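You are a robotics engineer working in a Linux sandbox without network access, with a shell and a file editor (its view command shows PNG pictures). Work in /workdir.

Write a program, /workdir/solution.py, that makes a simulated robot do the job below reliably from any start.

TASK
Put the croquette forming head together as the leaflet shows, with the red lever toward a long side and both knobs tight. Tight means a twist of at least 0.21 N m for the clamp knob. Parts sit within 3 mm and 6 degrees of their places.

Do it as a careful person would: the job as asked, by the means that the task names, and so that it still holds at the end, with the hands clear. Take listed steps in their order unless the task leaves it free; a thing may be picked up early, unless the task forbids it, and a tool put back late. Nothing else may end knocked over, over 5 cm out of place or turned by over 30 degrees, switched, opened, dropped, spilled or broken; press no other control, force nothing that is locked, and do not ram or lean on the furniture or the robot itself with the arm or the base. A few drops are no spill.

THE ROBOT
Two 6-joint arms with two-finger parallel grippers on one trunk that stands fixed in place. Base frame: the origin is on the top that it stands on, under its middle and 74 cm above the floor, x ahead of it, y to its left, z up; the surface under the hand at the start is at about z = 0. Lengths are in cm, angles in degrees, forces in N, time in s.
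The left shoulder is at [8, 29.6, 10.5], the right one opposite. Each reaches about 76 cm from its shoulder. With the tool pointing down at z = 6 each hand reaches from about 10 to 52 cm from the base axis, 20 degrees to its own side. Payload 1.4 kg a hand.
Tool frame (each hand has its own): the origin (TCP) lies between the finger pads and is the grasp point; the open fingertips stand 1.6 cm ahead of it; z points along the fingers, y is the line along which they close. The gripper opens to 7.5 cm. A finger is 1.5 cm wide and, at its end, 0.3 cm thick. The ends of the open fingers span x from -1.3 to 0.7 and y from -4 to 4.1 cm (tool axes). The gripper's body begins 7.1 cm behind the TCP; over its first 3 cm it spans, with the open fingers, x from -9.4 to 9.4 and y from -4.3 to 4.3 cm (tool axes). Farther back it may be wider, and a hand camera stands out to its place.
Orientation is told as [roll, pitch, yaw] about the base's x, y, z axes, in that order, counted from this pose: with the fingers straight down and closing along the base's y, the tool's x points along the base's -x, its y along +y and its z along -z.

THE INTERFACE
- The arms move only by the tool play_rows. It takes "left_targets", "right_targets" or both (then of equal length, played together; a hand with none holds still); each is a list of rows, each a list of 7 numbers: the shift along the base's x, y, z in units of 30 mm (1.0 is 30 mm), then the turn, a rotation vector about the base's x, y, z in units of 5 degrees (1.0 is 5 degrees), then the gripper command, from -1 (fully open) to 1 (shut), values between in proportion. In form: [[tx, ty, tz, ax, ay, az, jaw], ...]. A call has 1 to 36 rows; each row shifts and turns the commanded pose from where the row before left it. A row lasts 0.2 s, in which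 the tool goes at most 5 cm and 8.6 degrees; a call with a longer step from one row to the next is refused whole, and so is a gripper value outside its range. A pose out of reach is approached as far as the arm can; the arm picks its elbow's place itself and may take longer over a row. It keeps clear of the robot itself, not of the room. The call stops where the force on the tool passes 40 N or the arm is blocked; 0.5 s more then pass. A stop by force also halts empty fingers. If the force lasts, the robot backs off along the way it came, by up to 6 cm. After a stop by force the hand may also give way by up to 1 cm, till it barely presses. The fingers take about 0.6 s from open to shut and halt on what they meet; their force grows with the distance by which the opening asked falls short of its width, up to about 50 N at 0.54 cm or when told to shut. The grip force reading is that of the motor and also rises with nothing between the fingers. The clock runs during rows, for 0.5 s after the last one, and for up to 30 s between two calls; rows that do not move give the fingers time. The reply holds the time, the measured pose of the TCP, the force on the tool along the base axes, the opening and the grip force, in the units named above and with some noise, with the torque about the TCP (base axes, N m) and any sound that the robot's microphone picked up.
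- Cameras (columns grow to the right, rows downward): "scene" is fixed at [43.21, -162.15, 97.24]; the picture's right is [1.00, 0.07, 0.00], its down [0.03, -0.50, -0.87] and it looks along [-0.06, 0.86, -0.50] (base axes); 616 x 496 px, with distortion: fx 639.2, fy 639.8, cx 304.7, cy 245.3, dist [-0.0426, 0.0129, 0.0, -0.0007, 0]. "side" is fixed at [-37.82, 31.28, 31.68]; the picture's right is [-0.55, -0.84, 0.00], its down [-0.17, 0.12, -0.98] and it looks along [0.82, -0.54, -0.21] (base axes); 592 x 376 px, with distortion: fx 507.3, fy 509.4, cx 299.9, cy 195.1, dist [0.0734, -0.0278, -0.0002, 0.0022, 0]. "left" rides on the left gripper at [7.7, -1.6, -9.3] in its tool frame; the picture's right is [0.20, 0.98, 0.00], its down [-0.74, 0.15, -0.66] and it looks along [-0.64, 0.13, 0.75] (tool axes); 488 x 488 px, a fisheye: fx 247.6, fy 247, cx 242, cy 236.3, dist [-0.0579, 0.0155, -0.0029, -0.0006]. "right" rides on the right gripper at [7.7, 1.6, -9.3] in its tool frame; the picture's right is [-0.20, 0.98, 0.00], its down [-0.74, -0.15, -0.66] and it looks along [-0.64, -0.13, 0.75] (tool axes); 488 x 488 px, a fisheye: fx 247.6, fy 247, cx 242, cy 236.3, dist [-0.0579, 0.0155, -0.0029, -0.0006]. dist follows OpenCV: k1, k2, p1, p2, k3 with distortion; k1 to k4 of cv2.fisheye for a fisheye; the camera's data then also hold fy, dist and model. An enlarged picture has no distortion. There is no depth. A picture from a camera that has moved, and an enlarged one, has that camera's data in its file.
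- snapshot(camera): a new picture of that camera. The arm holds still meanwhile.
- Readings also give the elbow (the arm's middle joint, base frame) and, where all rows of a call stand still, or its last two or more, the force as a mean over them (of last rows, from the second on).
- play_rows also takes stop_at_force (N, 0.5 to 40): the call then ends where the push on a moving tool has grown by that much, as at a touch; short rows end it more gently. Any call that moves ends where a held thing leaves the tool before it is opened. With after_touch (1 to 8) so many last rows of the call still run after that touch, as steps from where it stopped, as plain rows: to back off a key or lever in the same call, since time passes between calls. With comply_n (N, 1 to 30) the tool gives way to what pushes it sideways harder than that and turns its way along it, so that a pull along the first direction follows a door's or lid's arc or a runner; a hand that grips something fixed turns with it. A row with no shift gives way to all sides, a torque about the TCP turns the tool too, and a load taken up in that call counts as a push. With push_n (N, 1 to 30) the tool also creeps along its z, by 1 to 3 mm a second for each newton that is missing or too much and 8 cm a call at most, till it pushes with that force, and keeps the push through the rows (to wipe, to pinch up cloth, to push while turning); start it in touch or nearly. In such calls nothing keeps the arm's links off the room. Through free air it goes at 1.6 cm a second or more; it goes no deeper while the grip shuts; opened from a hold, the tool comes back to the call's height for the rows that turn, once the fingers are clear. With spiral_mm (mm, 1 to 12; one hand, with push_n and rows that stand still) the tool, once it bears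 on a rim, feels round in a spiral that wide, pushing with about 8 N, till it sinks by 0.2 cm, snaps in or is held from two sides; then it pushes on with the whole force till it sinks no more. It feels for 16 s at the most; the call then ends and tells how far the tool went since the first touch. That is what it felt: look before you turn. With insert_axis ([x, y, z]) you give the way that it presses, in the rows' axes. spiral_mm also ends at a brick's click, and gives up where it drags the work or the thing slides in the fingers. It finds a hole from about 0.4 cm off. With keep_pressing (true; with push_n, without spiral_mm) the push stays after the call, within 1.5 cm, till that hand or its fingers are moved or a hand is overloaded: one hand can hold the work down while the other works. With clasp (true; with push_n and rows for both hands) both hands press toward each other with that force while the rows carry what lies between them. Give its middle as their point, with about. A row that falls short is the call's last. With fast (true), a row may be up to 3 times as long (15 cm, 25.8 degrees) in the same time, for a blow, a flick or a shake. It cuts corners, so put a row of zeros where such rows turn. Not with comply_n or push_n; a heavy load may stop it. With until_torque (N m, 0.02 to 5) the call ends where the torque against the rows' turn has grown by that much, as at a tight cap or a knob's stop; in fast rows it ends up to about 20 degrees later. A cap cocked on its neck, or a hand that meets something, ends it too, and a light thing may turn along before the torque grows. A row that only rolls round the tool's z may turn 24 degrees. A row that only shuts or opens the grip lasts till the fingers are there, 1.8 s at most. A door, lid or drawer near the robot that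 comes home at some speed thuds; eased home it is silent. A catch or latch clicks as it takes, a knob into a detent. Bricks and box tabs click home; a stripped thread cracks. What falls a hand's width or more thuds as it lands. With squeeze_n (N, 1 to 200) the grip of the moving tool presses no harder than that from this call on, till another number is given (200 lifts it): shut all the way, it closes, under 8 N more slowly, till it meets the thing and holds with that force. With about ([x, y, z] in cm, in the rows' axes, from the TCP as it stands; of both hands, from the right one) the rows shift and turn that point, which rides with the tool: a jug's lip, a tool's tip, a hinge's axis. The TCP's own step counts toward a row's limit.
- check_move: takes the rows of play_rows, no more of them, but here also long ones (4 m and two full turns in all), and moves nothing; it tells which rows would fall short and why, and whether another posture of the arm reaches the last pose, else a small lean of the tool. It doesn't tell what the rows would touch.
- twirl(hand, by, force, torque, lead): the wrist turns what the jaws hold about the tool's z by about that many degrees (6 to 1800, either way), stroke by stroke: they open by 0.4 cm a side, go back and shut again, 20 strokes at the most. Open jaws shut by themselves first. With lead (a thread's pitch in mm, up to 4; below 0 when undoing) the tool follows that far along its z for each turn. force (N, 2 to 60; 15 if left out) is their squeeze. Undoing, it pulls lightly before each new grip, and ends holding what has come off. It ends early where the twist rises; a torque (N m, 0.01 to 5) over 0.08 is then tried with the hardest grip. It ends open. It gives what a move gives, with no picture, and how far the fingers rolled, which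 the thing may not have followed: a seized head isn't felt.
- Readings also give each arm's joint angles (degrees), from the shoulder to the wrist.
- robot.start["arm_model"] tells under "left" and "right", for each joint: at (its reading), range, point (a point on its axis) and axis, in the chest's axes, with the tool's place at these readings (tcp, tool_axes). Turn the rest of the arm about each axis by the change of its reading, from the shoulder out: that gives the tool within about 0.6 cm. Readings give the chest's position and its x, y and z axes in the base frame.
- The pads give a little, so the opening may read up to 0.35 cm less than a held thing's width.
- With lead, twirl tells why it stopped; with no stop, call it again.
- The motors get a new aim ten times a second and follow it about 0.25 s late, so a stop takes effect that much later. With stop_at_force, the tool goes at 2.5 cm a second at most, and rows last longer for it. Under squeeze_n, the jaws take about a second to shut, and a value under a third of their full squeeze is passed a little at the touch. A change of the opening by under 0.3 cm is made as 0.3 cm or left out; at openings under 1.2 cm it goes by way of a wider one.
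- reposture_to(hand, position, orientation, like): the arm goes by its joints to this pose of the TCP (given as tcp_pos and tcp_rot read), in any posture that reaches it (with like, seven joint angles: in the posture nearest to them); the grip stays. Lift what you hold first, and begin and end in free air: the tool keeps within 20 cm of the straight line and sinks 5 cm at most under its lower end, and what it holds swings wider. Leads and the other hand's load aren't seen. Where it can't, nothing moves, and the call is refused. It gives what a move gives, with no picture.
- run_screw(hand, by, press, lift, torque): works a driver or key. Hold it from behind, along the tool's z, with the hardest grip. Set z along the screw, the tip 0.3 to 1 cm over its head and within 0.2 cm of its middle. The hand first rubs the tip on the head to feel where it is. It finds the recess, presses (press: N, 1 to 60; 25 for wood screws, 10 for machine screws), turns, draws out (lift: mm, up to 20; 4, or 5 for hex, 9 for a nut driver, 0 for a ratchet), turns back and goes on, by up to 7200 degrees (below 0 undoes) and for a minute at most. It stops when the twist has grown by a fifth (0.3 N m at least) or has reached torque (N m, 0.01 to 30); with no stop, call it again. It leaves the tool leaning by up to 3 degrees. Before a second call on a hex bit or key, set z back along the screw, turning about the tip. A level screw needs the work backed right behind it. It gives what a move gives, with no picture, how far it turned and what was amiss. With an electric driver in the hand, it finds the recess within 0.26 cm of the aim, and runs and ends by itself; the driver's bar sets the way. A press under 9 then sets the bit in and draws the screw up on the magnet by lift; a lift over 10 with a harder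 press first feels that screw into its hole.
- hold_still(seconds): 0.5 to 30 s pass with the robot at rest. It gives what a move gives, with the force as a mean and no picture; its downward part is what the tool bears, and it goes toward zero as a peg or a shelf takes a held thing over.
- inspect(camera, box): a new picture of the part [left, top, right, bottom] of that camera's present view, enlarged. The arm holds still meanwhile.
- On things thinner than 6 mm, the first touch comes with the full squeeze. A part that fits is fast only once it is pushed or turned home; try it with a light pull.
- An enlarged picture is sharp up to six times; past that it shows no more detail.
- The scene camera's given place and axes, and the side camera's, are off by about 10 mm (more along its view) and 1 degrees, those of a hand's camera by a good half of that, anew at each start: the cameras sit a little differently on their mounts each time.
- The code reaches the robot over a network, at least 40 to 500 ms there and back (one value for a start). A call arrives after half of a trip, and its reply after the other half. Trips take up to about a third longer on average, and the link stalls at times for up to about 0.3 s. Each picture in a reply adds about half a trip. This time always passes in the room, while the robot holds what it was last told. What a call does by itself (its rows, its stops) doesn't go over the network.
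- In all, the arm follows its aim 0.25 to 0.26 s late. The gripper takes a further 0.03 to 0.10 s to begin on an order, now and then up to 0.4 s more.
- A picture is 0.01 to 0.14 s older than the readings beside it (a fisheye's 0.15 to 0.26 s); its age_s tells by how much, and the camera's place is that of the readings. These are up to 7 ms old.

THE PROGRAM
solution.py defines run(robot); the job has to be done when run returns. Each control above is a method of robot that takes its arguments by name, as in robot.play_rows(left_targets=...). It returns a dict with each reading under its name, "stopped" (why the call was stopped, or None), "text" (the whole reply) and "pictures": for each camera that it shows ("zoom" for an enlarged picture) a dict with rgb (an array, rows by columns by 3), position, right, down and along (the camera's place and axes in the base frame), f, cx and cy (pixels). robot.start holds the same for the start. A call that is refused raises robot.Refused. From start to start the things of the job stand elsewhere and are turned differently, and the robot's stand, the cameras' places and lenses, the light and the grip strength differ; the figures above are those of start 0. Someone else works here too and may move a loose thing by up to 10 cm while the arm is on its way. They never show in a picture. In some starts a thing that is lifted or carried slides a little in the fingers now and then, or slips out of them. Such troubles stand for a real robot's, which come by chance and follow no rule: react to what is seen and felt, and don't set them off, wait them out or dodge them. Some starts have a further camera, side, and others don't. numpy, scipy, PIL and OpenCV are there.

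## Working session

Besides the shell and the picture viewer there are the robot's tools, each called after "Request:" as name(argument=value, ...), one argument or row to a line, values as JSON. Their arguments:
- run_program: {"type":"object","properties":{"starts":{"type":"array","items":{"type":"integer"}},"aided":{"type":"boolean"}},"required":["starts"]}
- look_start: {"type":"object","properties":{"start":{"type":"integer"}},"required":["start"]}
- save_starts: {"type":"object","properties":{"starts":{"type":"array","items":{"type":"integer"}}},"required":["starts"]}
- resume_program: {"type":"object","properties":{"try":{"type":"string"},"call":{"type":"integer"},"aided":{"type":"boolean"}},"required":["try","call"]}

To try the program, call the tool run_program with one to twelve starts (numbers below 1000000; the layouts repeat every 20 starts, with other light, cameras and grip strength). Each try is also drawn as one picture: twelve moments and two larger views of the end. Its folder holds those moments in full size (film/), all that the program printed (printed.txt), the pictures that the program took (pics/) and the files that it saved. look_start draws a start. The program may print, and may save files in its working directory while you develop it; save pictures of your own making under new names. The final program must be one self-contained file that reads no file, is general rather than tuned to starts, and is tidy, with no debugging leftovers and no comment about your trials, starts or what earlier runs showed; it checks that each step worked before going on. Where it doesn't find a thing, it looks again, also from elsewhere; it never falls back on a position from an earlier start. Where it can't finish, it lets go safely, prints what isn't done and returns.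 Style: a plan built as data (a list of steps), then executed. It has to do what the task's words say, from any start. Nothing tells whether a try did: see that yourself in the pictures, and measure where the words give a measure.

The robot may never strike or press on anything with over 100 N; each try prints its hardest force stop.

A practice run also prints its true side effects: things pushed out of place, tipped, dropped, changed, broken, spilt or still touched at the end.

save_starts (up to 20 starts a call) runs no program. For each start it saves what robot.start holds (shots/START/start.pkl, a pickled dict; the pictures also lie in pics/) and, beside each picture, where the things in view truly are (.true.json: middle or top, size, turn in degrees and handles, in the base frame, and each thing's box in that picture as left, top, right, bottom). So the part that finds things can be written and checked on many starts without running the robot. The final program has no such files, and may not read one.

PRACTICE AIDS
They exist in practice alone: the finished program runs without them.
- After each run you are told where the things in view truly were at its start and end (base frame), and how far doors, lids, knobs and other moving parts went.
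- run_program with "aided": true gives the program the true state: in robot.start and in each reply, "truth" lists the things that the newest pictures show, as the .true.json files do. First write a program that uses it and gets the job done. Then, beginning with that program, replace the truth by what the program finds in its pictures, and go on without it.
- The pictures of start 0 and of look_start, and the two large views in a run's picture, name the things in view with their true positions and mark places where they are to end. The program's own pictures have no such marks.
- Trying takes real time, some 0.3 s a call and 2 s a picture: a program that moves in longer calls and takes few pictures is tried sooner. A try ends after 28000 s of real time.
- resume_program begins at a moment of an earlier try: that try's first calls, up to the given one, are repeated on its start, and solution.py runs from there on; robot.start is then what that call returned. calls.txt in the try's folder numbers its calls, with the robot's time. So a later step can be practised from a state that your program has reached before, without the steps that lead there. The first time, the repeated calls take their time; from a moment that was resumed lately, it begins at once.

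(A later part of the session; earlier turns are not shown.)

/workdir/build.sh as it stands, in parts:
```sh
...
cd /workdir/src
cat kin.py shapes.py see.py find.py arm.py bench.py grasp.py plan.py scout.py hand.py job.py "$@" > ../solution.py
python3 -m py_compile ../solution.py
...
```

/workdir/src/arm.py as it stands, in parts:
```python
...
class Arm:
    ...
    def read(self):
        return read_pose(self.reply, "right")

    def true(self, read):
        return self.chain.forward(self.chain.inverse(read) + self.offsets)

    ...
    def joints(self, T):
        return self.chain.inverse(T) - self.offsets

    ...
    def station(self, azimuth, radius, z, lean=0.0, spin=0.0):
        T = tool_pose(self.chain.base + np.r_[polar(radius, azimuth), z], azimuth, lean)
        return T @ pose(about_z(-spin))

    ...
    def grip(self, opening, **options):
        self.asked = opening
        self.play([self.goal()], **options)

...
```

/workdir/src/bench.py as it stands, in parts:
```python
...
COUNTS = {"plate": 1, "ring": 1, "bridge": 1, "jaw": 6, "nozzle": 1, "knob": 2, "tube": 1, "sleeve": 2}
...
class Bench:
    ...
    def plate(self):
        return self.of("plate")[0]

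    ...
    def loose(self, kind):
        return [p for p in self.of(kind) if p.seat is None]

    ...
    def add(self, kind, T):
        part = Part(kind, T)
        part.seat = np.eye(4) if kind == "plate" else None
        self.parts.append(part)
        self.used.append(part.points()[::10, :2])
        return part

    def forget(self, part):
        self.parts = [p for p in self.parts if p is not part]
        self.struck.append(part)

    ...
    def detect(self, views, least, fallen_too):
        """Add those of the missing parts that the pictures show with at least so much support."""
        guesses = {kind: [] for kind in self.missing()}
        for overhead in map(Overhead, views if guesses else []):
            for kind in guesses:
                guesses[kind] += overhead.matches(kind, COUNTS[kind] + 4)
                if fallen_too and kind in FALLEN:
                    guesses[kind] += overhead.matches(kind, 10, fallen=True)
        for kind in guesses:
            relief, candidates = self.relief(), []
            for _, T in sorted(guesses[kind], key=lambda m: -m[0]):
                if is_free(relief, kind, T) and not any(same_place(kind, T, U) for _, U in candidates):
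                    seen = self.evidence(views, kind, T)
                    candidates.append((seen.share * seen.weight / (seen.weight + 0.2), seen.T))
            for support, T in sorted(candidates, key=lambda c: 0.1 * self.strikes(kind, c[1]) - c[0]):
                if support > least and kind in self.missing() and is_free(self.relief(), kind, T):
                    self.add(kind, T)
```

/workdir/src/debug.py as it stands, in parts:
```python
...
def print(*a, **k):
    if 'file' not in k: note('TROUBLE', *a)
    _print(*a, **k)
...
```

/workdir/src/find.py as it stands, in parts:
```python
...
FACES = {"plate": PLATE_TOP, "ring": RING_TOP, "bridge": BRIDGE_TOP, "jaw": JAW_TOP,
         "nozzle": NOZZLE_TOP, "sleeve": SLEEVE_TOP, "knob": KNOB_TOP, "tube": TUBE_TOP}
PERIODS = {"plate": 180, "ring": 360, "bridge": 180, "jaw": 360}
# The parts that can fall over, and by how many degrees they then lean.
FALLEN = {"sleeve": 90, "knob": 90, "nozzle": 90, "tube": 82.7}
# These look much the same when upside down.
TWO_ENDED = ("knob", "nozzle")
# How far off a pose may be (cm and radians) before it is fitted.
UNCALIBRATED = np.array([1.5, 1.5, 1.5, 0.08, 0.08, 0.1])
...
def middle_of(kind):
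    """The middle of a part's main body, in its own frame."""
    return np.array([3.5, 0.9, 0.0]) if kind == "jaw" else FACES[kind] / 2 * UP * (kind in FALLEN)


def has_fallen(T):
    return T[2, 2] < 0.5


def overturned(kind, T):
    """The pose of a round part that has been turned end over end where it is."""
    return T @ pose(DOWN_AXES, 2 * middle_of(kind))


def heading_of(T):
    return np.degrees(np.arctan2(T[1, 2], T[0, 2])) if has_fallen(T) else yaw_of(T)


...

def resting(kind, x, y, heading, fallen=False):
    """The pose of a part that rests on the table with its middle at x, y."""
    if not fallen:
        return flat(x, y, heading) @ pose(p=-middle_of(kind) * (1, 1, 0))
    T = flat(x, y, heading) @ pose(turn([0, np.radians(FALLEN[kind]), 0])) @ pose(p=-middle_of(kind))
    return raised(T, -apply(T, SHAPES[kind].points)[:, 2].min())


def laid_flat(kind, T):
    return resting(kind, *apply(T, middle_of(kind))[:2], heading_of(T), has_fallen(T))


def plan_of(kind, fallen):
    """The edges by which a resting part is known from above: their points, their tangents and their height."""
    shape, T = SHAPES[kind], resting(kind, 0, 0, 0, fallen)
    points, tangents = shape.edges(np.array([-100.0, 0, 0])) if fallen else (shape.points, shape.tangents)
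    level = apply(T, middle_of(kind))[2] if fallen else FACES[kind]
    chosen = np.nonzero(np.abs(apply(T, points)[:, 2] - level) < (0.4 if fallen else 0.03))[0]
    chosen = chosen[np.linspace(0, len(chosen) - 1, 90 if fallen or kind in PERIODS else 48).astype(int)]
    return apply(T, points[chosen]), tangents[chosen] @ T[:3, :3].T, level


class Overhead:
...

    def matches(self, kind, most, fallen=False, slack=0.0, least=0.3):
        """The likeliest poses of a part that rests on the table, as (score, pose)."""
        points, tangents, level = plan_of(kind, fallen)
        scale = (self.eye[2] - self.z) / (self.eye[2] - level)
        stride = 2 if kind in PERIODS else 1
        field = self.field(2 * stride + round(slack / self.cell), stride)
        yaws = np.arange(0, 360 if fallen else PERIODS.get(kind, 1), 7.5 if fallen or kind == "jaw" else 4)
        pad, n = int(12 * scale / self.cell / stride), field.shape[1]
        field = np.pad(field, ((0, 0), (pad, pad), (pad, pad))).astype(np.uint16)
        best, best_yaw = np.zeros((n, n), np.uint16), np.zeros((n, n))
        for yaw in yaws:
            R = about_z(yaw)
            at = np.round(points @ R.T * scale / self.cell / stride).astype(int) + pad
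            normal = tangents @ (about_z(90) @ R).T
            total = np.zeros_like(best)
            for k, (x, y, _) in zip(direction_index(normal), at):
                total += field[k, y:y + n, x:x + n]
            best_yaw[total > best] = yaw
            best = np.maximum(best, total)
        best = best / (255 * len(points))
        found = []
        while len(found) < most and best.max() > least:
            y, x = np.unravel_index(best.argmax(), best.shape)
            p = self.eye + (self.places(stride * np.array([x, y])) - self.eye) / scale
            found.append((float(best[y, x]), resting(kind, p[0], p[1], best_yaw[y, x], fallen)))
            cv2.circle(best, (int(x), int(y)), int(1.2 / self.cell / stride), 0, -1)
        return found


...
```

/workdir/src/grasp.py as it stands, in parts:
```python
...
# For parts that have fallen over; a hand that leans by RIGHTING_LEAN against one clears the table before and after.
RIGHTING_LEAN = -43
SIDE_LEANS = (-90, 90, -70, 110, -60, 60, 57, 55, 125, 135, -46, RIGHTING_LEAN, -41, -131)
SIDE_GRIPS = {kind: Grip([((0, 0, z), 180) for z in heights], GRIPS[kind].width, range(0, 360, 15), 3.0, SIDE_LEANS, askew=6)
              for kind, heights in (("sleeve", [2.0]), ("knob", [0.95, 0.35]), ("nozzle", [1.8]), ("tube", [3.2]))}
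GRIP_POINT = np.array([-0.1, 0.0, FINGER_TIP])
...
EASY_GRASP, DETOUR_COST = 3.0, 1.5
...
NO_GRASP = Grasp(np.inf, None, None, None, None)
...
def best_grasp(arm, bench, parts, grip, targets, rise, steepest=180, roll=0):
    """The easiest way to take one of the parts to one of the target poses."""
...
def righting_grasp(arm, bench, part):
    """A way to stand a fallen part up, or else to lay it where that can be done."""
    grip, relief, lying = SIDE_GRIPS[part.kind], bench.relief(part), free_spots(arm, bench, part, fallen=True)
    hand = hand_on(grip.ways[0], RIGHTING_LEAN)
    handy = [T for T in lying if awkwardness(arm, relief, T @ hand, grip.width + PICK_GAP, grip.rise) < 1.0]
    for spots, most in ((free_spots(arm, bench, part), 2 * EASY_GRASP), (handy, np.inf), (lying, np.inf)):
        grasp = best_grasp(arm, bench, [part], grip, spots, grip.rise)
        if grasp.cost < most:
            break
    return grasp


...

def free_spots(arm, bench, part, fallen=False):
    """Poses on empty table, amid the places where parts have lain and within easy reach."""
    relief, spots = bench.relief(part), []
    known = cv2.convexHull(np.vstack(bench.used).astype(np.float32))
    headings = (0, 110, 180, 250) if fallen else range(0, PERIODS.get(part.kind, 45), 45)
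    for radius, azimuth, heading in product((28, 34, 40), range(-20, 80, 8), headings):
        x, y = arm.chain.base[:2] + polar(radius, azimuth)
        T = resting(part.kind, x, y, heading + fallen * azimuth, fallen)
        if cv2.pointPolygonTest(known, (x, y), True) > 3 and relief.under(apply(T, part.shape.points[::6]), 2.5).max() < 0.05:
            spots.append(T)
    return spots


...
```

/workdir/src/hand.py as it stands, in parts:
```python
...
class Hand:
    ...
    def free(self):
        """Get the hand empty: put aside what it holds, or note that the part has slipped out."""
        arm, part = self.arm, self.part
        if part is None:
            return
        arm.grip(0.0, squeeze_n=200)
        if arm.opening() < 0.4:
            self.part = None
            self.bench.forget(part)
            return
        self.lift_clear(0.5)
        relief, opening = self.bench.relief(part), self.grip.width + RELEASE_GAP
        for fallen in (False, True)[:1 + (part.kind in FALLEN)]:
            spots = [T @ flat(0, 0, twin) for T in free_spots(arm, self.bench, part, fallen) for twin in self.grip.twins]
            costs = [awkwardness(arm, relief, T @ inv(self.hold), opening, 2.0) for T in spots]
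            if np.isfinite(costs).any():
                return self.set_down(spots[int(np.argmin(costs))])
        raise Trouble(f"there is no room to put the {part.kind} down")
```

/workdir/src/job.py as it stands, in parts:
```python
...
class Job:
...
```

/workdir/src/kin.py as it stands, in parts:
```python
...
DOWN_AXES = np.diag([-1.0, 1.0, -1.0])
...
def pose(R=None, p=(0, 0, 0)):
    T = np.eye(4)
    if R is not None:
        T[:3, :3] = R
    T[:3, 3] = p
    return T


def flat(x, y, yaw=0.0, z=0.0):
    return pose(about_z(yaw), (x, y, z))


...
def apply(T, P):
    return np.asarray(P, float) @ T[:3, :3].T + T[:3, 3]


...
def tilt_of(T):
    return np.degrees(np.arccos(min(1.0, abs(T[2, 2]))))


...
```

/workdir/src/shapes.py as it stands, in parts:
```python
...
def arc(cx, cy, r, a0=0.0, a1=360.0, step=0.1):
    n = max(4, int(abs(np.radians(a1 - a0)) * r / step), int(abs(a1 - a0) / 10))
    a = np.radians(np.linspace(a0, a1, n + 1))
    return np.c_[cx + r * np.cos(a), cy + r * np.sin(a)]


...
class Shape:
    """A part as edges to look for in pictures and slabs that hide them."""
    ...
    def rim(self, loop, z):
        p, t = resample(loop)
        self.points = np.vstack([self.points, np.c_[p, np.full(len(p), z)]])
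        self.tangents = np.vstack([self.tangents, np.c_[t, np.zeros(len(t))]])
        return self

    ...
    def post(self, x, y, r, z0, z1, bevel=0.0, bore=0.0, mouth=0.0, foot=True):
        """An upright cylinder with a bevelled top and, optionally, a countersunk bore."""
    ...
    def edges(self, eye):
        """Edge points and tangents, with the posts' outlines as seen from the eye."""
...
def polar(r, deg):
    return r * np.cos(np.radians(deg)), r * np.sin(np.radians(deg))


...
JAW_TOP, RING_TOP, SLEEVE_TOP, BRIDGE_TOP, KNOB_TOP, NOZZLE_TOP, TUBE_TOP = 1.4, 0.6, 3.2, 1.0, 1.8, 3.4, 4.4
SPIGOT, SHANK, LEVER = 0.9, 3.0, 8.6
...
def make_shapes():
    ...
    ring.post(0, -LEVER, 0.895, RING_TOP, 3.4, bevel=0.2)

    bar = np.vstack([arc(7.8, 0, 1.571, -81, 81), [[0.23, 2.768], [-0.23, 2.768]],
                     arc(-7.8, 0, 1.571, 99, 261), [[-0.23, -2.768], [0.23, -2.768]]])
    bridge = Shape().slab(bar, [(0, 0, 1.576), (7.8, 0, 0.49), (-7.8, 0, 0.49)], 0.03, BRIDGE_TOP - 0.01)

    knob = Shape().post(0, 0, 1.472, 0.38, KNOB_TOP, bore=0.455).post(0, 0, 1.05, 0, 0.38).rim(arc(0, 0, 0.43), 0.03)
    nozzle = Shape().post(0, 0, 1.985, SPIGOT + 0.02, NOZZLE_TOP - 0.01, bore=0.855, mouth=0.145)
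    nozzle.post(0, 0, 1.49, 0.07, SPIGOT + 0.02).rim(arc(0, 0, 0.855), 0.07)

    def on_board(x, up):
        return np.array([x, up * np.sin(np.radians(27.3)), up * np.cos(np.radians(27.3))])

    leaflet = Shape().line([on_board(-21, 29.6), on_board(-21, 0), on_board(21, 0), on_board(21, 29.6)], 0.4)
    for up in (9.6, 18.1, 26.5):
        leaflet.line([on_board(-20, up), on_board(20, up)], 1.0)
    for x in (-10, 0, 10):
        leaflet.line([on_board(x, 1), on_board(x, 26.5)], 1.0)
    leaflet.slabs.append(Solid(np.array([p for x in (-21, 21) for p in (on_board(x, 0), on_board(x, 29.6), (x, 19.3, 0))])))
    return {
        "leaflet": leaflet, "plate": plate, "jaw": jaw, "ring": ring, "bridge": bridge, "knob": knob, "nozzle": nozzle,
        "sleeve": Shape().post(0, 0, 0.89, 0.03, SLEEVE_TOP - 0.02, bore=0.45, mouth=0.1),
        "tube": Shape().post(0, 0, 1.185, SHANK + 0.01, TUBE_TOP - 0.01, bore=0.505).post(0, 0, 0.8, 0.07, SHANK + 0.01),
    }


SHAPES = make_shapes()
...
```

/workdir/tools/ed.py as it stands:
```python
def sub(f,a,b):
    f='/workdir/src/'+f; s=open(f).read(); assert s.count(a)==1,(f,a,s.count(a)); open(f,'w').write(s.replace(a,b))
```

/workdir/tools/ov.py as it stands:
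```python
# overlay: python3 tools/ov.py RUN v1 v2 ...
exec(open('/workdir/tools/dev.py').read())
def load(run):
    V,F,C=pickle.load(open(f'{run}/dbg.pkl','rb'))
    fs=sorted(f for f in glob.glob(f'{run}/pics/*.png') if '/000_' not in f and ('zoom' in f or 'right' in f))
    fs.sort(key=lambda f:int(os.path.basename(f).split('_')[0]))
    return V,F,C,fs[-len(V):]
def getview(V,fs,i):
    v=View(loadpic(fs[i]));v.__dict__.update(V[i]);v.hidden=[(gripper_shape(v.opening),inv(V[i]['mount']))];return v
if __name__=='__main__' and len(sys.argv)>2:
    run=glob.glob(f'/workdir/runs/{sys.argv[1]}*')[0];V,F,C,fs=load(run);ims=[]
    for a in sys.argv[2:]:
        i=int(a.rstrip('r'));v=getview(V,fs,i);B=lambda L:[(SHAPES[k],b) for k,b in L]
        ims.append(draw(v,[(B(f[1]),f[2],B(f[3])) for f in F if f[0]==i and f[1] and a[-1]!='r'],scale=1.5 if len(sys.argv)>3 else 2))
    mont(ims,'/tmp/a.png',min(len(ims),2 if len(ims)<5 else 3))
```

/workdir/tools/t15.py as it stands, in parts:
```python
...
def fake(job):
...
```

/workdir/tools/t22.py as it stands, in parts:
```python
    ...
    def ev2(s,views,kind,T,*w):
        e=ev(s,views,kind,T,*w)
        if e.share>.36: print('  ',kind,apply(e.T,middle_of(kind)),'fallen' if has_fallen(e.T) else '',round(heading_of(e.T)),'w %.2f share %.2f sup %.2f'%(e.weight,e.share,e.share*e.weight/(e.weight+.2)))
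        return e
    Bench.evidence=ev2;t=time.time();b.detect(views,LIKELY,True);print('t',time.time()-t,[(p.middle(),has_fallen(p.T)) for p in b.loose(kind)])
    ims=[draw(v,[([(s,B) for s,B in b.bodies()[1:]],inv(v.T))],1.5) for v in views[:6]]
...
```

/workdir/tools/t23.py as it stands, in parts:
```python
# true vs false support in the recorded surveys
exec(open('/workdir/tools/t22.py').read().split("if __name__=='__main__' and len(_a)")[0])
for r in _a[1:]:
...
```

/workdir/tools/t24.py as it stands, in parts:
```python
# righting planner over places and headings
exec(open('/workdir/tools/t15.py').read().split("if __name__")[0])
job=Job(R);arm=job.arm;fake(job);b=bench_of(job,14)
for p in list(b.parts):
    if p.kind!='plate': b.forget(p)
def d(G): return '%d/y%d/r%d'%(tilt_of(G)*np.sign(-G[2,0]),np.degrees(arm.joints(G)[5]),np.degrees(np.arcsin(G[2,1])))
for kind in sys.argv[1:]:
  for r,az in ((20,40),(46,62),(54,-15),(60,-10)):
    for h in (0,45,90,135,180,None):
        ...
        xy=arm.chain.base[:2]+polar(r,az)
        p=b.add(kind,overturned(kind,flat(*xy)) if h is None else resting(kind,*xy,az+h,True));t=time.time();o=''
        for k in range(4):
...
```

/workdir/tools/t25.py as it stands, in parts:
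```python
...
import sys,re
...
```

```bash
cd /workdir; python3 - <<'EOF'
exec(open('/workdir/tools/ed.py').read())
sub('find.py','''# The parts that can fall over, and by how many degrees they then lean.
FALLEN = {"sleeve": 90, "knob": 90, "nozzle": 90, "tube": 82.7}
# These look much the same when upside down.
TWO_ENDED = ("knob", "nozzle")
''','''# The parts that can fall over, by how many degrees they lean on their sides, and those that differ end from end.
LYING = {"sleeve": 90, "knob": 90, "nozzle": 90, "tube": 82.7}
TWO_ENDED = ("knob", "nozzle", "tube")
''')
sub('find.py','(kind in FALLEN)','(kind in LYING)')
sub('find.py','''def overturned(kind, T):
    """The pose of a round part that has been turned end over end where it is."""
    return T @ pose(DOWN_AXES, 2 * middle_of(kind))


''','''def tilts_of(kind):
    """The ways in which a part can rest, as degrees of tilt."""
    return [0] + [LYING.get(kind)] * (kind in LYING) + [180] * (kind in TWO_ENDED)


''')
sub('find.py','''def resting(kind, x, y, heading, fallen=False):''','''def resting(kind, x, y, heading, tilt=0):''')
sub('find.py','''    if not fallen:
''','''    if not tilt:
''')
sub('find.py','np.radians(FALLEN[kind])','np.radians(tilt)')
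sub('find.py','''    return resting(kind, *apply(T, middle_of(kind))[:2], heading_of(T), has_fallen(T))
''','''    tilt = min(tilts_of(kind), key=lambda tilt: abs(np.cos(np.radians(tilt)) - T[2, 2]))
    return resting(kind, *apply(T, middle_of(kind))[:2], heading_of(T), tilt)


def overturned(kind, T):
    """The pose of a round part that has been turned end over end where it is."""
    return laid_flat(kind, T @ pose(DOWN_AXES, 2 * middle_of(kind)))
''')
sub('find.py','''def plan_of(kind, fallen):''','''def plan_of(kind, tilt):''')
sub('find.py','''    shape, T = SHAPES[kind], resting(kind, 0, 0, 0, fallen)
    points, tangents = shape.edges(np.array([-100.0, 0, 0])) if fallen else (shape.points, shape.tangents)
    level = apply(T, middle_of(kind))[2] if fallen else FACES[kind]
    chosen = np.nonzero(np.abs(apply(T, points)[:, 2] - level) < (0.4 if fallen else 0.03))[0]
    chosen = chosen[np.linspace(0, len(chosen) - 1, 90 if fallen or kind in PERIODS else 48).astype(int)]
''','''    shape, T, lying = SHAPES[kind], resting(kind, 0, 0, 0, tilt), 0 < tilt < 180
    points, tangents = shape.edges(np.array([-100.0, 0, 0])) if lying else (shape.points, shape.tangents)
    level = apply(T, middle_of(kind))[2] if lying else FACES[kind]
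    chosen = np.nonzero(np.abs(apply(T, points)[:, 2] - level) < (0.4 if lying else 0.09))[0]
    chosen = chosen[np.linspace(0, len(chosen) - 1, 90 if lying or kind in PERIODS else 48).astype(int)]
''')
sub('find.py','def matches(self, kind, most, fallen=False, slack','def matches(self, kind, most, tilt=0, slack')
sub('find.py','plan_of(kind, fallen)','plan_of(kind, tilt)')
sub('find.py','''        yaws = np.arange(0, 360 if fallen else PERIODS.get(kind, 1), 7.5 if fallen or kind == "jaw" else 4)
''','''        yaws = np.arange(0, 360, 7.5) if 0 < tilt < 180 or kind == "jaw" else np.arange(0, PERIODS.get(kind, 1), 4)
''')
sub('find.py','best_yaw[y, x], fallen)','best_yaw[y, x], tilt)')
sub('bench.py','''                guesses[kind] += overhead.matches(kind, COUNTS[kind] + 4)
                if fallen_too and kind in FALLEN:
                    guesses[kind] += overhead.matches(kind, 10, fallen=True)
''','''                for tilt in tilts_of(kind) if fallen_too else [0]:
                    guesses[kind] += overhead.matches(kind, 10 if 0 < tilt < 180 else COUNTS[kind] + 4, tilt)
''')
sub('grasp.py','free_spots(arm, bench, part, fallen=True)','free_spots(arm, bench, part, LYING[part.kind])')
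sub('grasp.py','def free_spots(arm, bench, part, fallen=False):','def free_spots(arm, bench, part, tilt=0):')
sub('grasp.py','(0, 110, 180, 250) if fallen else','(0, 110, 180, 250) if tilt else')
sub('grasp.py','heading + fallen * azimuth, fallen)','heading + (azimuth if tilt else 0), tilt)')
sub('hand.py','''        for fallen in (False, True)[:1 + (part.kind in FALLEN)]:
            spots = [T @ flat(0, 0, twin) for T in free_spots(arm, self.bench, part, fallen)''','''        for tilt in tilts_of(part.kind):
            spots = [T @ flat(0, 0, twin) for T in free_spots(arm, self.bench, part, tilt)''')
sub('shapes.py','''        "tube": Shape().post(0, 0, 1.185, SHANK + 0.01, TUBE_TOP - 0.01, bore=0.505).post(0, 0, 0.8, 0.07, SHANK + 0.01),
''','')
sub('shapes.py','''    nozzle.post(0, 0, 1.49, 0.07, SPIGOT + 0.02).rim(arc(0, 0, 0.855), 0.07)
''','''    nozzle.post(0, 0, 1.49, 0.07, SPIGOT + 0.02).rim(arc(0, 0, 0.855), 0.07)
    tube = Shape().post(0, 0, 1.185, SHANK + 0.01, TUBE_TOP - 0.01, bore=0.505)
    tube.post(0, 0, 0.8, 0.07, SHANK + 0.01).rim(arc(0, 0, 0.505), 0.07)
    sleeve = Shape().post(0, 0, 0.89, 0.03, SLEEVE_TOP - 0.02, bore=0.45, mouth=0.1)
''')
sub('shapes.py','''    return {
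        "leaflet": leaflet, "plate": plate, "jaw": jaw, "ring": ring, "bridge": bridge, "knob": knob, "nozzle": nozzle,
        "sleeve": Shape().post(0, 0, 0.89, 0.03, SLEEVE_TOP - 0.02, bore=0.45, mouth=0.1),
    }
''','''    return dict(leaflet=leaflet, plate=plate, jaw=jaw, ring=ring, sleeve=sleeve, bridge=bridge, knob=knob, nozzle=nozzle, tube=tube)
''')
s=open('/workdir/tools/t24.py').read()
s=s.replace("az+h,True)","az+h,LYING[kind])");open('/workdir/tools/t24.py','w').write(s)
s=open('/workdir/tools/t22.py').read()
s=s.replace("'fallen' if has_fallen(e.T) else ''","round(e.T[2,2])").replace("has_fallen(p.T))","round(p.T[2,2]))");open('/workdir/tools/t22.py','w').write(s)
EOF
python3 tools/t22.py 028_start76 15 tube 181 182 183; python3 tools/t22.py 028_start76 15 tube 194 195 196 197;  python3 tools/t22.py 028_start60 15 tube 199 200 201
```

```text
   tube [42.723  8.128  2.19 ] -1 -138 w 2.94 share 0.54 sup 0.51
t 1.2661547660827637 [(array([42.723,  8.128,  2.19 ]), -1)]
   tube [42.562  8.399  2.19 ] -1 165 w 1.66 share 0.58 sup 0.52
   tube [ 77.02  -31.697   1.07 ] 0 -140 w 0.96 share 0.39 sup 0.32
   tube [ 57.024 -46.283   1.07 ] 0 44 w 1.18 share 0.42 sup 0.36
   tube [ 57.967 -49.646   1.07 ] 0 29 w 1.02 share 0.44 sup 0.37
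   tube [ 62.831 -52.831   1.07 ] 0 -61 w 0.48 share 0.36 sup 0.25
t 1.9314727783203125 [(array([42.562,  8.399,  2.19 ]), -1)]
   tube [ 68.362 -17.987   2.19 ] -1 149 w 2.42 share 0.70 sup 0.65
   tube [ 68.47  -17.905   1.07 ] 0 -157 w 2.28 share 0.41 sup 0.38
   tube [ 69.229 -17.521   1.07 ] 0 13 w 2.11 share 0.42 sup 0.38
   tube [ 71.029 -16.971   1.07 ] 0 -153 w 1.98 share 0.40 sup 0.36
   tube [ 71.286 -16.659   1.07 ] 0 23 w 1.84 share 0.46 sup 0.41
   tube [ 69.498 -17.569   1.07 ] 0 34 w 2.12 share 0.42 sup 0.38
   tube [ 68.751 -17.477   2.2  ] 1 0 w 2.40 share 0.36 sup 0.33
   tube [ 71.804 -16.518   1.07 ] 0 -148 w 1.86 share 0.38 sup 0.34
   tube [ 63.846 -39.194   1.07 ] 0 -132 w 2.62 share 0.37 sup 0.34
   tube [ 69.252 -17.606   1.07 ] 0 -155 w 2.12 share 0.43 sup 0.39
   tube [ 54.678 -54.283   1.07 ] 0 48 w 1.81 share 0.42 sup 0.37
   tube [ 67.554 -35.501   1.07 ] 0 -126 w 2.44 share 0.36 sup 0.34
   tube [ 68.885 -34.15    1.07 ] 0 -125 w 2.32 share 0.37 sup 0.34
   tube [ 68.256 -18.032   2.19 ] -1 134 w 2.53 share 0.71 sup 0.65
   tube [ 57.018 -46.108   1.07 ] 0 42 w 2.49 share 0.37 sup 0.34
   tube [ 65.289 -37.363   1.07 ] 0 54 w 2.58 share 0.37 sup 0.34
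t 2.5430822372436523 [(array([ 68.256, -18.032,   2.19 ]), -1)]
```

View /tmp/a.png

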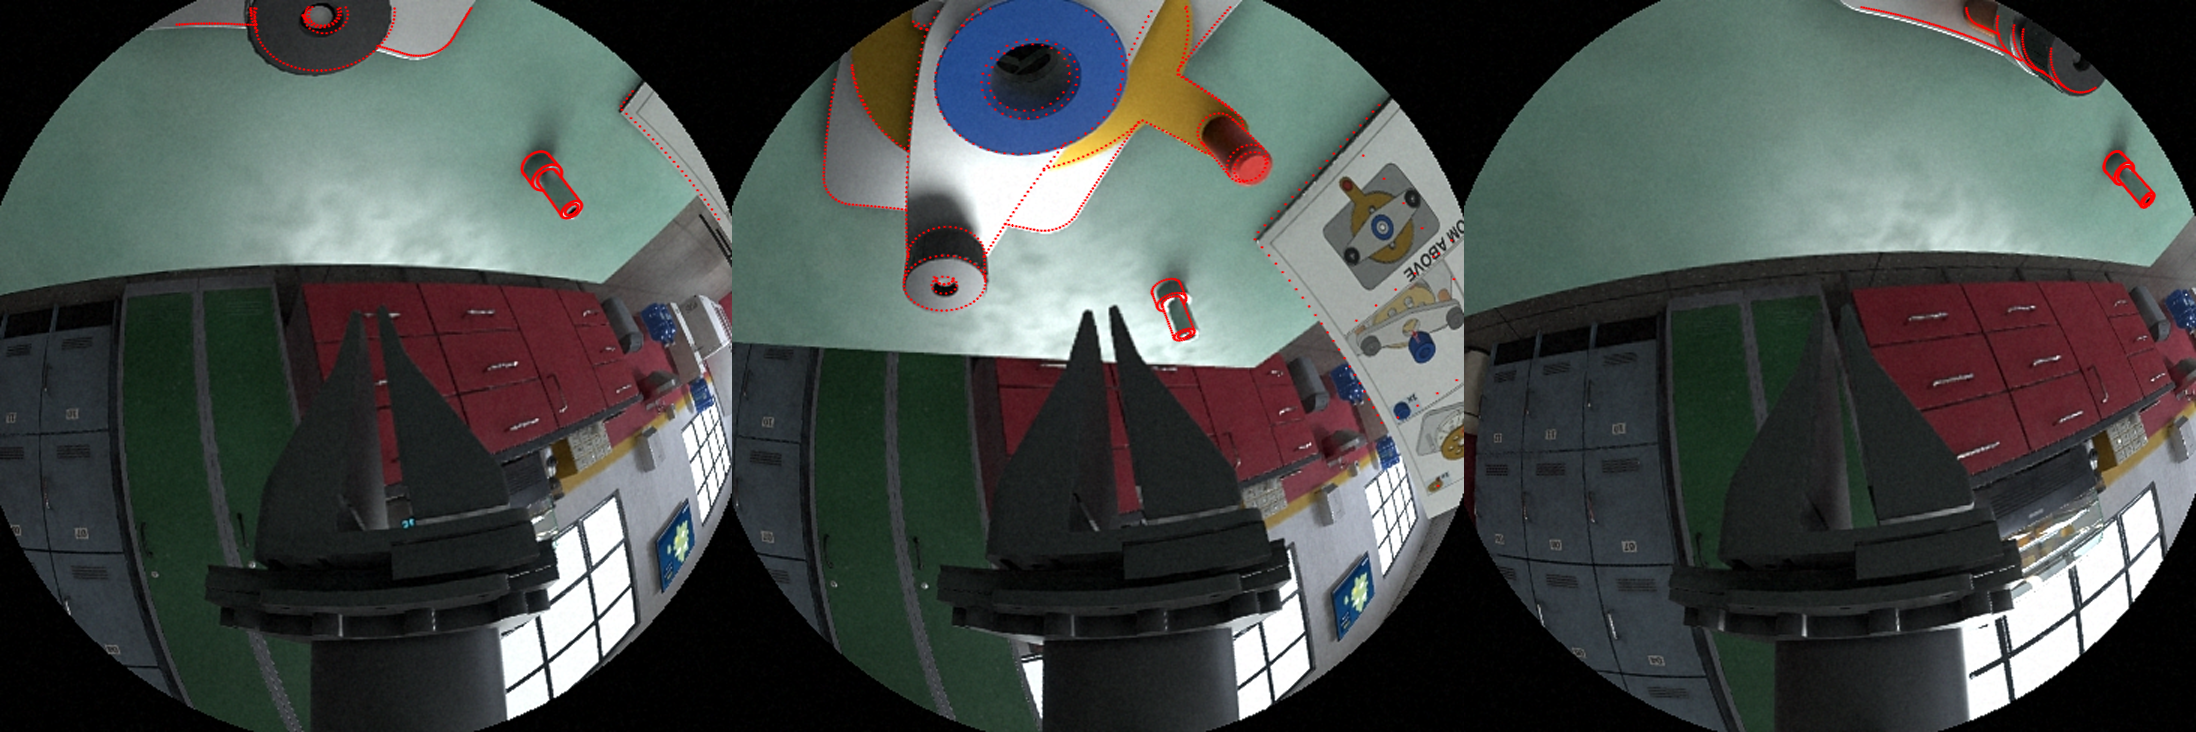

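```bash
cd /workdir; cat > tools/t28.py <<'EOF'
# righting planner from a saved state: t28.py RUN stateK kind x y tilt [heading]
exec(open('/workdir/tools/t15.py').read().split("if __name__")[0])
def d(G): return '%d/y%d/r%d/z%.1f'%(tilt_of(G)*np.sign(-G[2,0]),np.degrees(arm.joints(G)[5]),np.degrees(np.arcsin(G[2,1])),apply(G,GRIP_POINT)[2])
run=glob.glob(f'/workdir/runs/{sys.argv[1]}*')[0];S=pickle.load(open(f'{run}/state{sys.argv[2]}.pkl','rb'));kind=sys.argv[3]
job=Job(R);arm=job.arm;fake(job);b=job.bench;arm.offsets=S['offsets']
for k,T,seat in S['parts']: b.add(k,T).seat=seat
b.fixtures.append((SHAPES['leaflet'],S['leaflet']));b.used=S['used']
o=arm.station(*arm.polar(b.plate.T[:3,3]),5);arm.shift=(o-arm.true(o))[:3,3]*(1,1,0)
b.forget(b.loose(kind)[0]);x,y,tilt=map(float,sys.argv[4:7])
for h in map(float,sys.argv[7:] or [0]):
    p=b.add(kind,resting(kind,x,y,h,tilt));t=time.time();o=''
    for k in range(5):
        g=righting_grasp(arm,b,p)
        if g is NO_GRASP:o+=' FAIL';break
        o+=' [%.1f %s -> %s r%d tz%.2f]'%(g.cost,d(p.T@g.hand),d(g.target@g.hand),arm.polar(g.target[:3,3])[1],g.target[2,2]);p.T=laid_flat(kind,g.target)
        if not has_fallen(p.T):break
    print(kind,h,'%.0fs'%(time.time()-t),o,flush=True);b.forget(p)
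EOF
python3 tools/t28.py 028_start76 15 tube 42.7 8.2 180; python3 tools/t28.py 028_start60 15 tube 68.3 -18 180;  python3 tools/t28.py 028_start60 15 tube 35 -10 180;
```

```text
tube 0.0 1s  FAIL
tube 0.0 1s  FAIL
tube 0.0 1s  FAIL
```

```bash
cd /workdir; python3 - <<'EOF'
exec(open('/workdir/tools/ed.py').read())
sub('grasp.py','RIGHTING_LEAN, -41, -131)','RIGHTING_LEAN, -41, -131, -135)')
sub('grasp.py','("tube", [3.2])','("tube", [3.2, 2.95])')
sub('grasp.py','''    for spots, most in ((free_spots(arm, bench, part), 2 * EASY_GRASP), (handy, np.inf), (lying, np.inf)):
        grasp = best_grasp(arm, bench, [part], grip, spots, grip.rise)
        if grasp.cost < most:
            break
    return grasp
''','''    grasp = best_grasp(arm, bench, [part], grip, free_spots(arm, bench, part), grip.rise)
    if grasp.cost < 2 * EASY_GRASP:
        return grasp
    for spots, askew in product((handy, lying), (grip.askew, LAID_ASKEW)):
        grasp = best_grasp(arm, bench, [part], grip._replace(askew=askew), spots, grip.rise)
        if grasp is not NO_GRASP:
            break
    return grasp
''')
sub('grasp.py','''RIGHTING_LEAN = -43
''','''RIGHTING_LEAN, LAID_ASKEW = -43, 20
''')
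EOF
python3 tools/t28.py 028_start76 15 tube 42.7 8.2 180; for xy in "68.3 -18" "35 -10" "71 -18" "72.5 -18" "20 -20" "14 -5" "8 5" "50 -52" "20 20"; do echo $xy; python3 tools/t28.py 028_start60 15 tube $xy 180; done
```

```text
tube 0.0 16s  [1.5 45/y3/r0/z1.1 -> -32/y-43/r0/z0.8 r28 tz-0.22] [2.5 36/y-85/r0/z0.9 -> -40/y-47/r0/z3.2 r28 tz0.99]
68.3 -18
tube 0.0 15s  [3.5 49/y-28/r0/z1.1 -> -28/y-47/r0/z0.8 r28 tz-0.22] [1.5 -22/y83/r0/z0.8 -> 54/y0/r0/z3.6 r39 tz0.99]
35 -10
tube 0.0 19s  [1.5 45/y4/r0/z1.1 -> -32/y-45/r0/z0.8 r28 tz-0.22] [1.5 -22/y83/r0/z0.8 -> 54/y0/r0/z3.6 r39 tz0.99]
71 -18
tube 0.0 18s  [4.6 49/y21/r0/z1.1 -> -28/y-47/r0/z0.8 r28 tz-0.22] [1.5 -22/y83/r0/z0.8 -> 54/y0/r0/z3.6 r39 tz0.99]
72.5 -18
tube 0.0 14s  [4.2 49/y8/r0/z1.1 -> -28/y-47/r0/z0.8 r28 tz-0.22] [1.5 -22/y83/r0/z0.8 -> 54/y0/r0/z3.6 r39 tz0.99]
20 -20
tube 0.0 21s  [2.4 45/y81/r0/z1.1 -> -32/y-45/r0/z0.8 r28 tz-0.22] [1.5 -22/y83/r0/z0.8 -> 54/y0/r0/z3.6 r39 tz0.99]
14 -5
tube 0.0 21s  [1.5 45/y-2/r0/z1.1 -> -32/y-45/r0/z0.8 r28 tz-0.22] [1.5 -22/y83/r0/z0.8 -> 54/y0/r0/z3.6 r39 tz0.99]
8 5
tube 0.0 23s  [1.9 45/y-33/r0/z1.1 -> -32/y-45/r0/z0.8 r28 tz-0.22] [1.5 -22/y83/r0/z0.8 -> 54/y0/r0/z3.6 r39 tz0.99]
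50 -52
tube 0.0 21s  [1.5 45/y3/r0/z1.1 -> -32/y-45/r0/z0.8 r28 tz-0.22] [1.5 -22/y83/r0/z0.8 -> 54/y0/r0/z3.6 r39 tz0.99]
20 20
tube 0.0 19s  [1.5 45/y0/r0/z1.1 -> -32/y-45/r0/z0.8 r28 tz-0.22] [1.5 -22/y83/r0/z0.8 -> 54/y0/r0/z3.6 r39 tz0.99]
```

```bash
cd /workdir; timeout 570 python3 tools/t25.py 028 025
```

```text
025_start46 k 0.75/0.43 k 0.76/0.40 k 0.74/0.41 n 0.81/0.43 t 0.62/0.17
025_start48 k 0.64/0.36 k 0.61/0.35 k 0.58/0.35 k 0.65/0.37 n 0.76/0.25 t 0.64/0.19
025_start52 k 0.71/0.44 k 0.71/0.42 n 0.76/0.21 n 0.79/0.43 t 0.67/0.23
025_start53 k 0.71/0.44 k 0.67/0.43 n 0.80/0.29 t 0.67/0.20
025_start54 k 0.79/0.46 k 0.78/0.47 n 0.76/0.22 n 0.81/0.29 t 0.67/0.19 t 0.68/0.43 t 0.80/0.23
025_start55 k 0.77/0.45 k 0.75/0.45 k 0.75/0.44 n 0.78/0.44 t 0.69/0.22
025_start56 k 0.70/0.40 k 0.75/0.42 n 0.77/0.24 n 0.76/0.27 t 0.61/0.17
025_start57 k 0.74/0.40 k 0.73/0.43 n 0.73/0.39 t 0.62/0.16
025_start58 k 0.76/0.44 k 0.73/0.45 n 0.73/0.24 n 0.78/0.29 t 0.68/0.18 t 0.69/0.20
025_start59 k 0.77/0.44 k 0.75/0.45 n 0.76/0.24 n 0.79/0.43 t 0.67/0.19
025_start63 k 0.71/0.30 k 0.75/0.47 n 0.79/0.41 t 0.68/0.21 t 0.68/0.21
025_start67 k 0.73/0.42 k 0.75/0.45 n 0.74/0.27 n 0.79/0.42 t 0.48/0.18
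028_start60 k 0.78/0.46 k 0.75/0.47 n 0.75/0.26 n 0.79/0.44 t 0.74/0.22 t 0.24/0.70*
028_start61 k 0.70/0.40 k 0.74/0.41 n 0.75/0.21 n 0.75/0.27 t 0.70/0.19
028_start62 k 0.69/0.40 k 0.67/0.42 n 0.71/0.23 n 0.76/0.28 t 0.56/0.16
028_start64 k 0.67/0.39 k 0.70/0.40 n 0.78/0.27 t 0.67/0.18
028_start65 k 0.73/0.42 k 0.78/0.45 k 0.71/0.42 n 0.77/0.26 t 0.68/0.19
028_start69 k 0.72/0.45 k 0.74/0.41 n 0.78/0.26 n 0.77/0.40 t 0.69/0.19
028_start70 k 0.71/0.45 k 0.76/0.48 n 0.74/0.41 t 0.71/0.24
028_start71 k 0.75/0.44 k 0.70/0.41 n 0.76/0.29 t 0.66/0.18
028_start72 k 0.75/0.45 k 0.74/0.45 n 0.77/0.24 n 0.78/0.30 t 0.58/0.19
028_start73 k 0.76/0.48 k 0.72/0.43 n 0.81/0.43 t 0.70/0.20
028_start76 k 0.75/0.41 k 0.77/0.43 n 0.76/0.21 n 0.79/0.32 t 0.62/0.17
028_start88 k 0.65/0.37 k 0.58/0.32 k 0.66/0.38 n 0.78/0.41 t 0.65/0.20
```

```bash
cd /workdir; head -5 runs/028_start76/calls.txt | cut -c1-200; wc -l runs/028_start76/calls.txt; grep -n "left the tool" runs/028_start76/calls.txt runs/028_start60/calls.txt | cut -c1-250; sed -n 610,618p runs/028_start76/calls.txt | cut -c1-200; for s in 64 69 70; do echo == $s; grep -n -E "TROUBLE|STOPPED|SLID|REPLATE|FORCE" runs/028_start$s/log.txt | cut -c1-200; done
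```

```text
1 5.8 s play_rows
2 7.3 s play_rows
3 10.2 s play_rows
4 10.7 s inspect
5 12.5 s play_rows
1041 runs/028_start76/calls.txt
610 1597.7 s play_rows
611 1599.8 s play_rows
612 1601.2 s play_rows
613 1603.1 s play_rows
614 1605.0 s play_rows
615 1606.2 s play_rows
616 1607.7 s play_rows
617 1611.0 s play_rows
618 1611.4 s snapshot
== 64
30:  66  308   SLID? [-0.06 -0.11 -0.13  0.   -0.    0.  ]
379: 310  984 STOPPED stopped in row 4 (right hand): the held thing left the tool; the commanded pose is now the [26.19, -44.66, 9.27] w 0.0
380: 310  984 TROUBLE bridge on the studs: the arm stopped (stopped in row 4 (right hand): the held thing left the tool; the commanded pose is now the measured one)
383: 316  993 REPLATE [-0.08 -0.14  0.    0.    0.   -0.14]
550: 468 2102 STOPPED stopped in row 15 (right hand): the torque grew by the amount asked; the commanded pose is [50.86, -35.47, 8.64] w 2.88
658: 585 2832 STOPPED stopped in row 5 (right hand): the torque grew by the amount asked; the commanded pose is  [39.63, -24.44, 8.46] w 2.86
743: 658 2991 TROUBLE The forming head is put together.
744: 658 2991 TROUBLE calls 658 time 2991 cpu 95 MB 464
== 69
238: 196  645   SLID? [-0.35  0.09  0.27 -0.   -0.    0.  ]
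245: 198  653   SLID? [-0.35  0.08  0.28  0.   -0.   -0.  ]
326: 231  809 FORCE [-0.5, 0.2, 17.0]
335: 235  824 TROUBLE jaw 5 on its pin: the jaw has slid too far in the fingers
339: 239  838   SLID? [ 0.18 -0.05 -0.21  0.    0.   -0.  ]
341: 240  845 FORCE [-0.9, -3.5, 20.6]
343: 241  846 FORCE [-0.4, -3.7, 23.0]
344: 242  848 FORCE [-1.7, -3.7, 25.5]
345: 243  850 FORCE [-0.7, -4.7, 23.2]
347: 244  851 FORCE [-0.3, -3.7, 22.1]
348: 250  864 REPLATE [-0.2   0.07  0.    0.    0.    0.25]
354: 259  888 TROUBLE jaw 5 on its pin: the jaw is not where it was
356: 264  910 REPLATE [-5.27  0.39  0.    0.    0.   19.6 ]
359: 265  913 STOPPED stopped in row 1 (right hand): the held thing left the tool; the commanded pose is now the [39.22, -12.26, 8.41] w 0.56
506: 345 1113 TROUBLE jaw 5 on its pin: the jaw does not go on
512: 362 1150 REPLATE [-0.05  0.28  0.    0.    0.   -0.03]
724: 524 1660 STOPPED stopped in row 4 (right hand): the held thing left the tool; the commanded pose is now the [29.8, -21.61, 5.24] w 0.0
725: 524 1660 TROUBLE bridge on the studs: the arm stopped (stopped in row 4 (right hand): the held thing left the tool; the commanded pose is now the measured one)
728: 530 1671 REPLATE [ 0.02  0.22  0.    0.    0.   -0.39]
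922: 712 2561 STOPPED stopped in row 5 (right hand): the torque grew by the amount asked; the commanded pose is  [53.78, -18.42, 7.7] w 2.86
1029: 826 3154 STOPPED stopped in row 3 (right hand): the torque grew by the amount asked; the commanded pose is  [39.13, -14.45, 7.89] w 2.86
1052: 861 3239   SLID? [  1.29  -0.84  -0.19 -13.26 -19.1   -5.95]
1054: 861 3239 TROUBLE nozzle in the bridge: the nozzle is not in the hand as it should be
1058: 865 3251   SLID? [-0.03 -0.05  0.23 11.05 15.92  4.96]
1062: 877 3272 REPLATE [ 0.04 -0.06  0.    0.    0.    0.02]
1134: 937 3373 TROUBLE The forming head is put together.
1135: 937 3373 TROUBLE calls 937 time 3373 cpu 138 MB 487
== 70
381: 316 1049 TROUBLE bridge on the studs: the bridge does not sit right
383: 321 1060 REPLATE [ 0.05 -0.13  0.    0.    0.   -0.21]
531: 461 2003 STOPPED stopped in row 3 (right hand): the torque grew by the amount asked; the commanded pose is  [44.98, -19.25, 8.29] w 2.86
644: 580 2742 STOPPED stopped in row 4 (right hand): the torque grew by the amount asked; the commanded pose is  [33.12, -7.73, 8.05] w 2.86
713: 648 2927 TROUBLE The forming head is put together.
714: 648 2927 TROUBLE calls 648 time 2927 cpu 94 MB 476
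```

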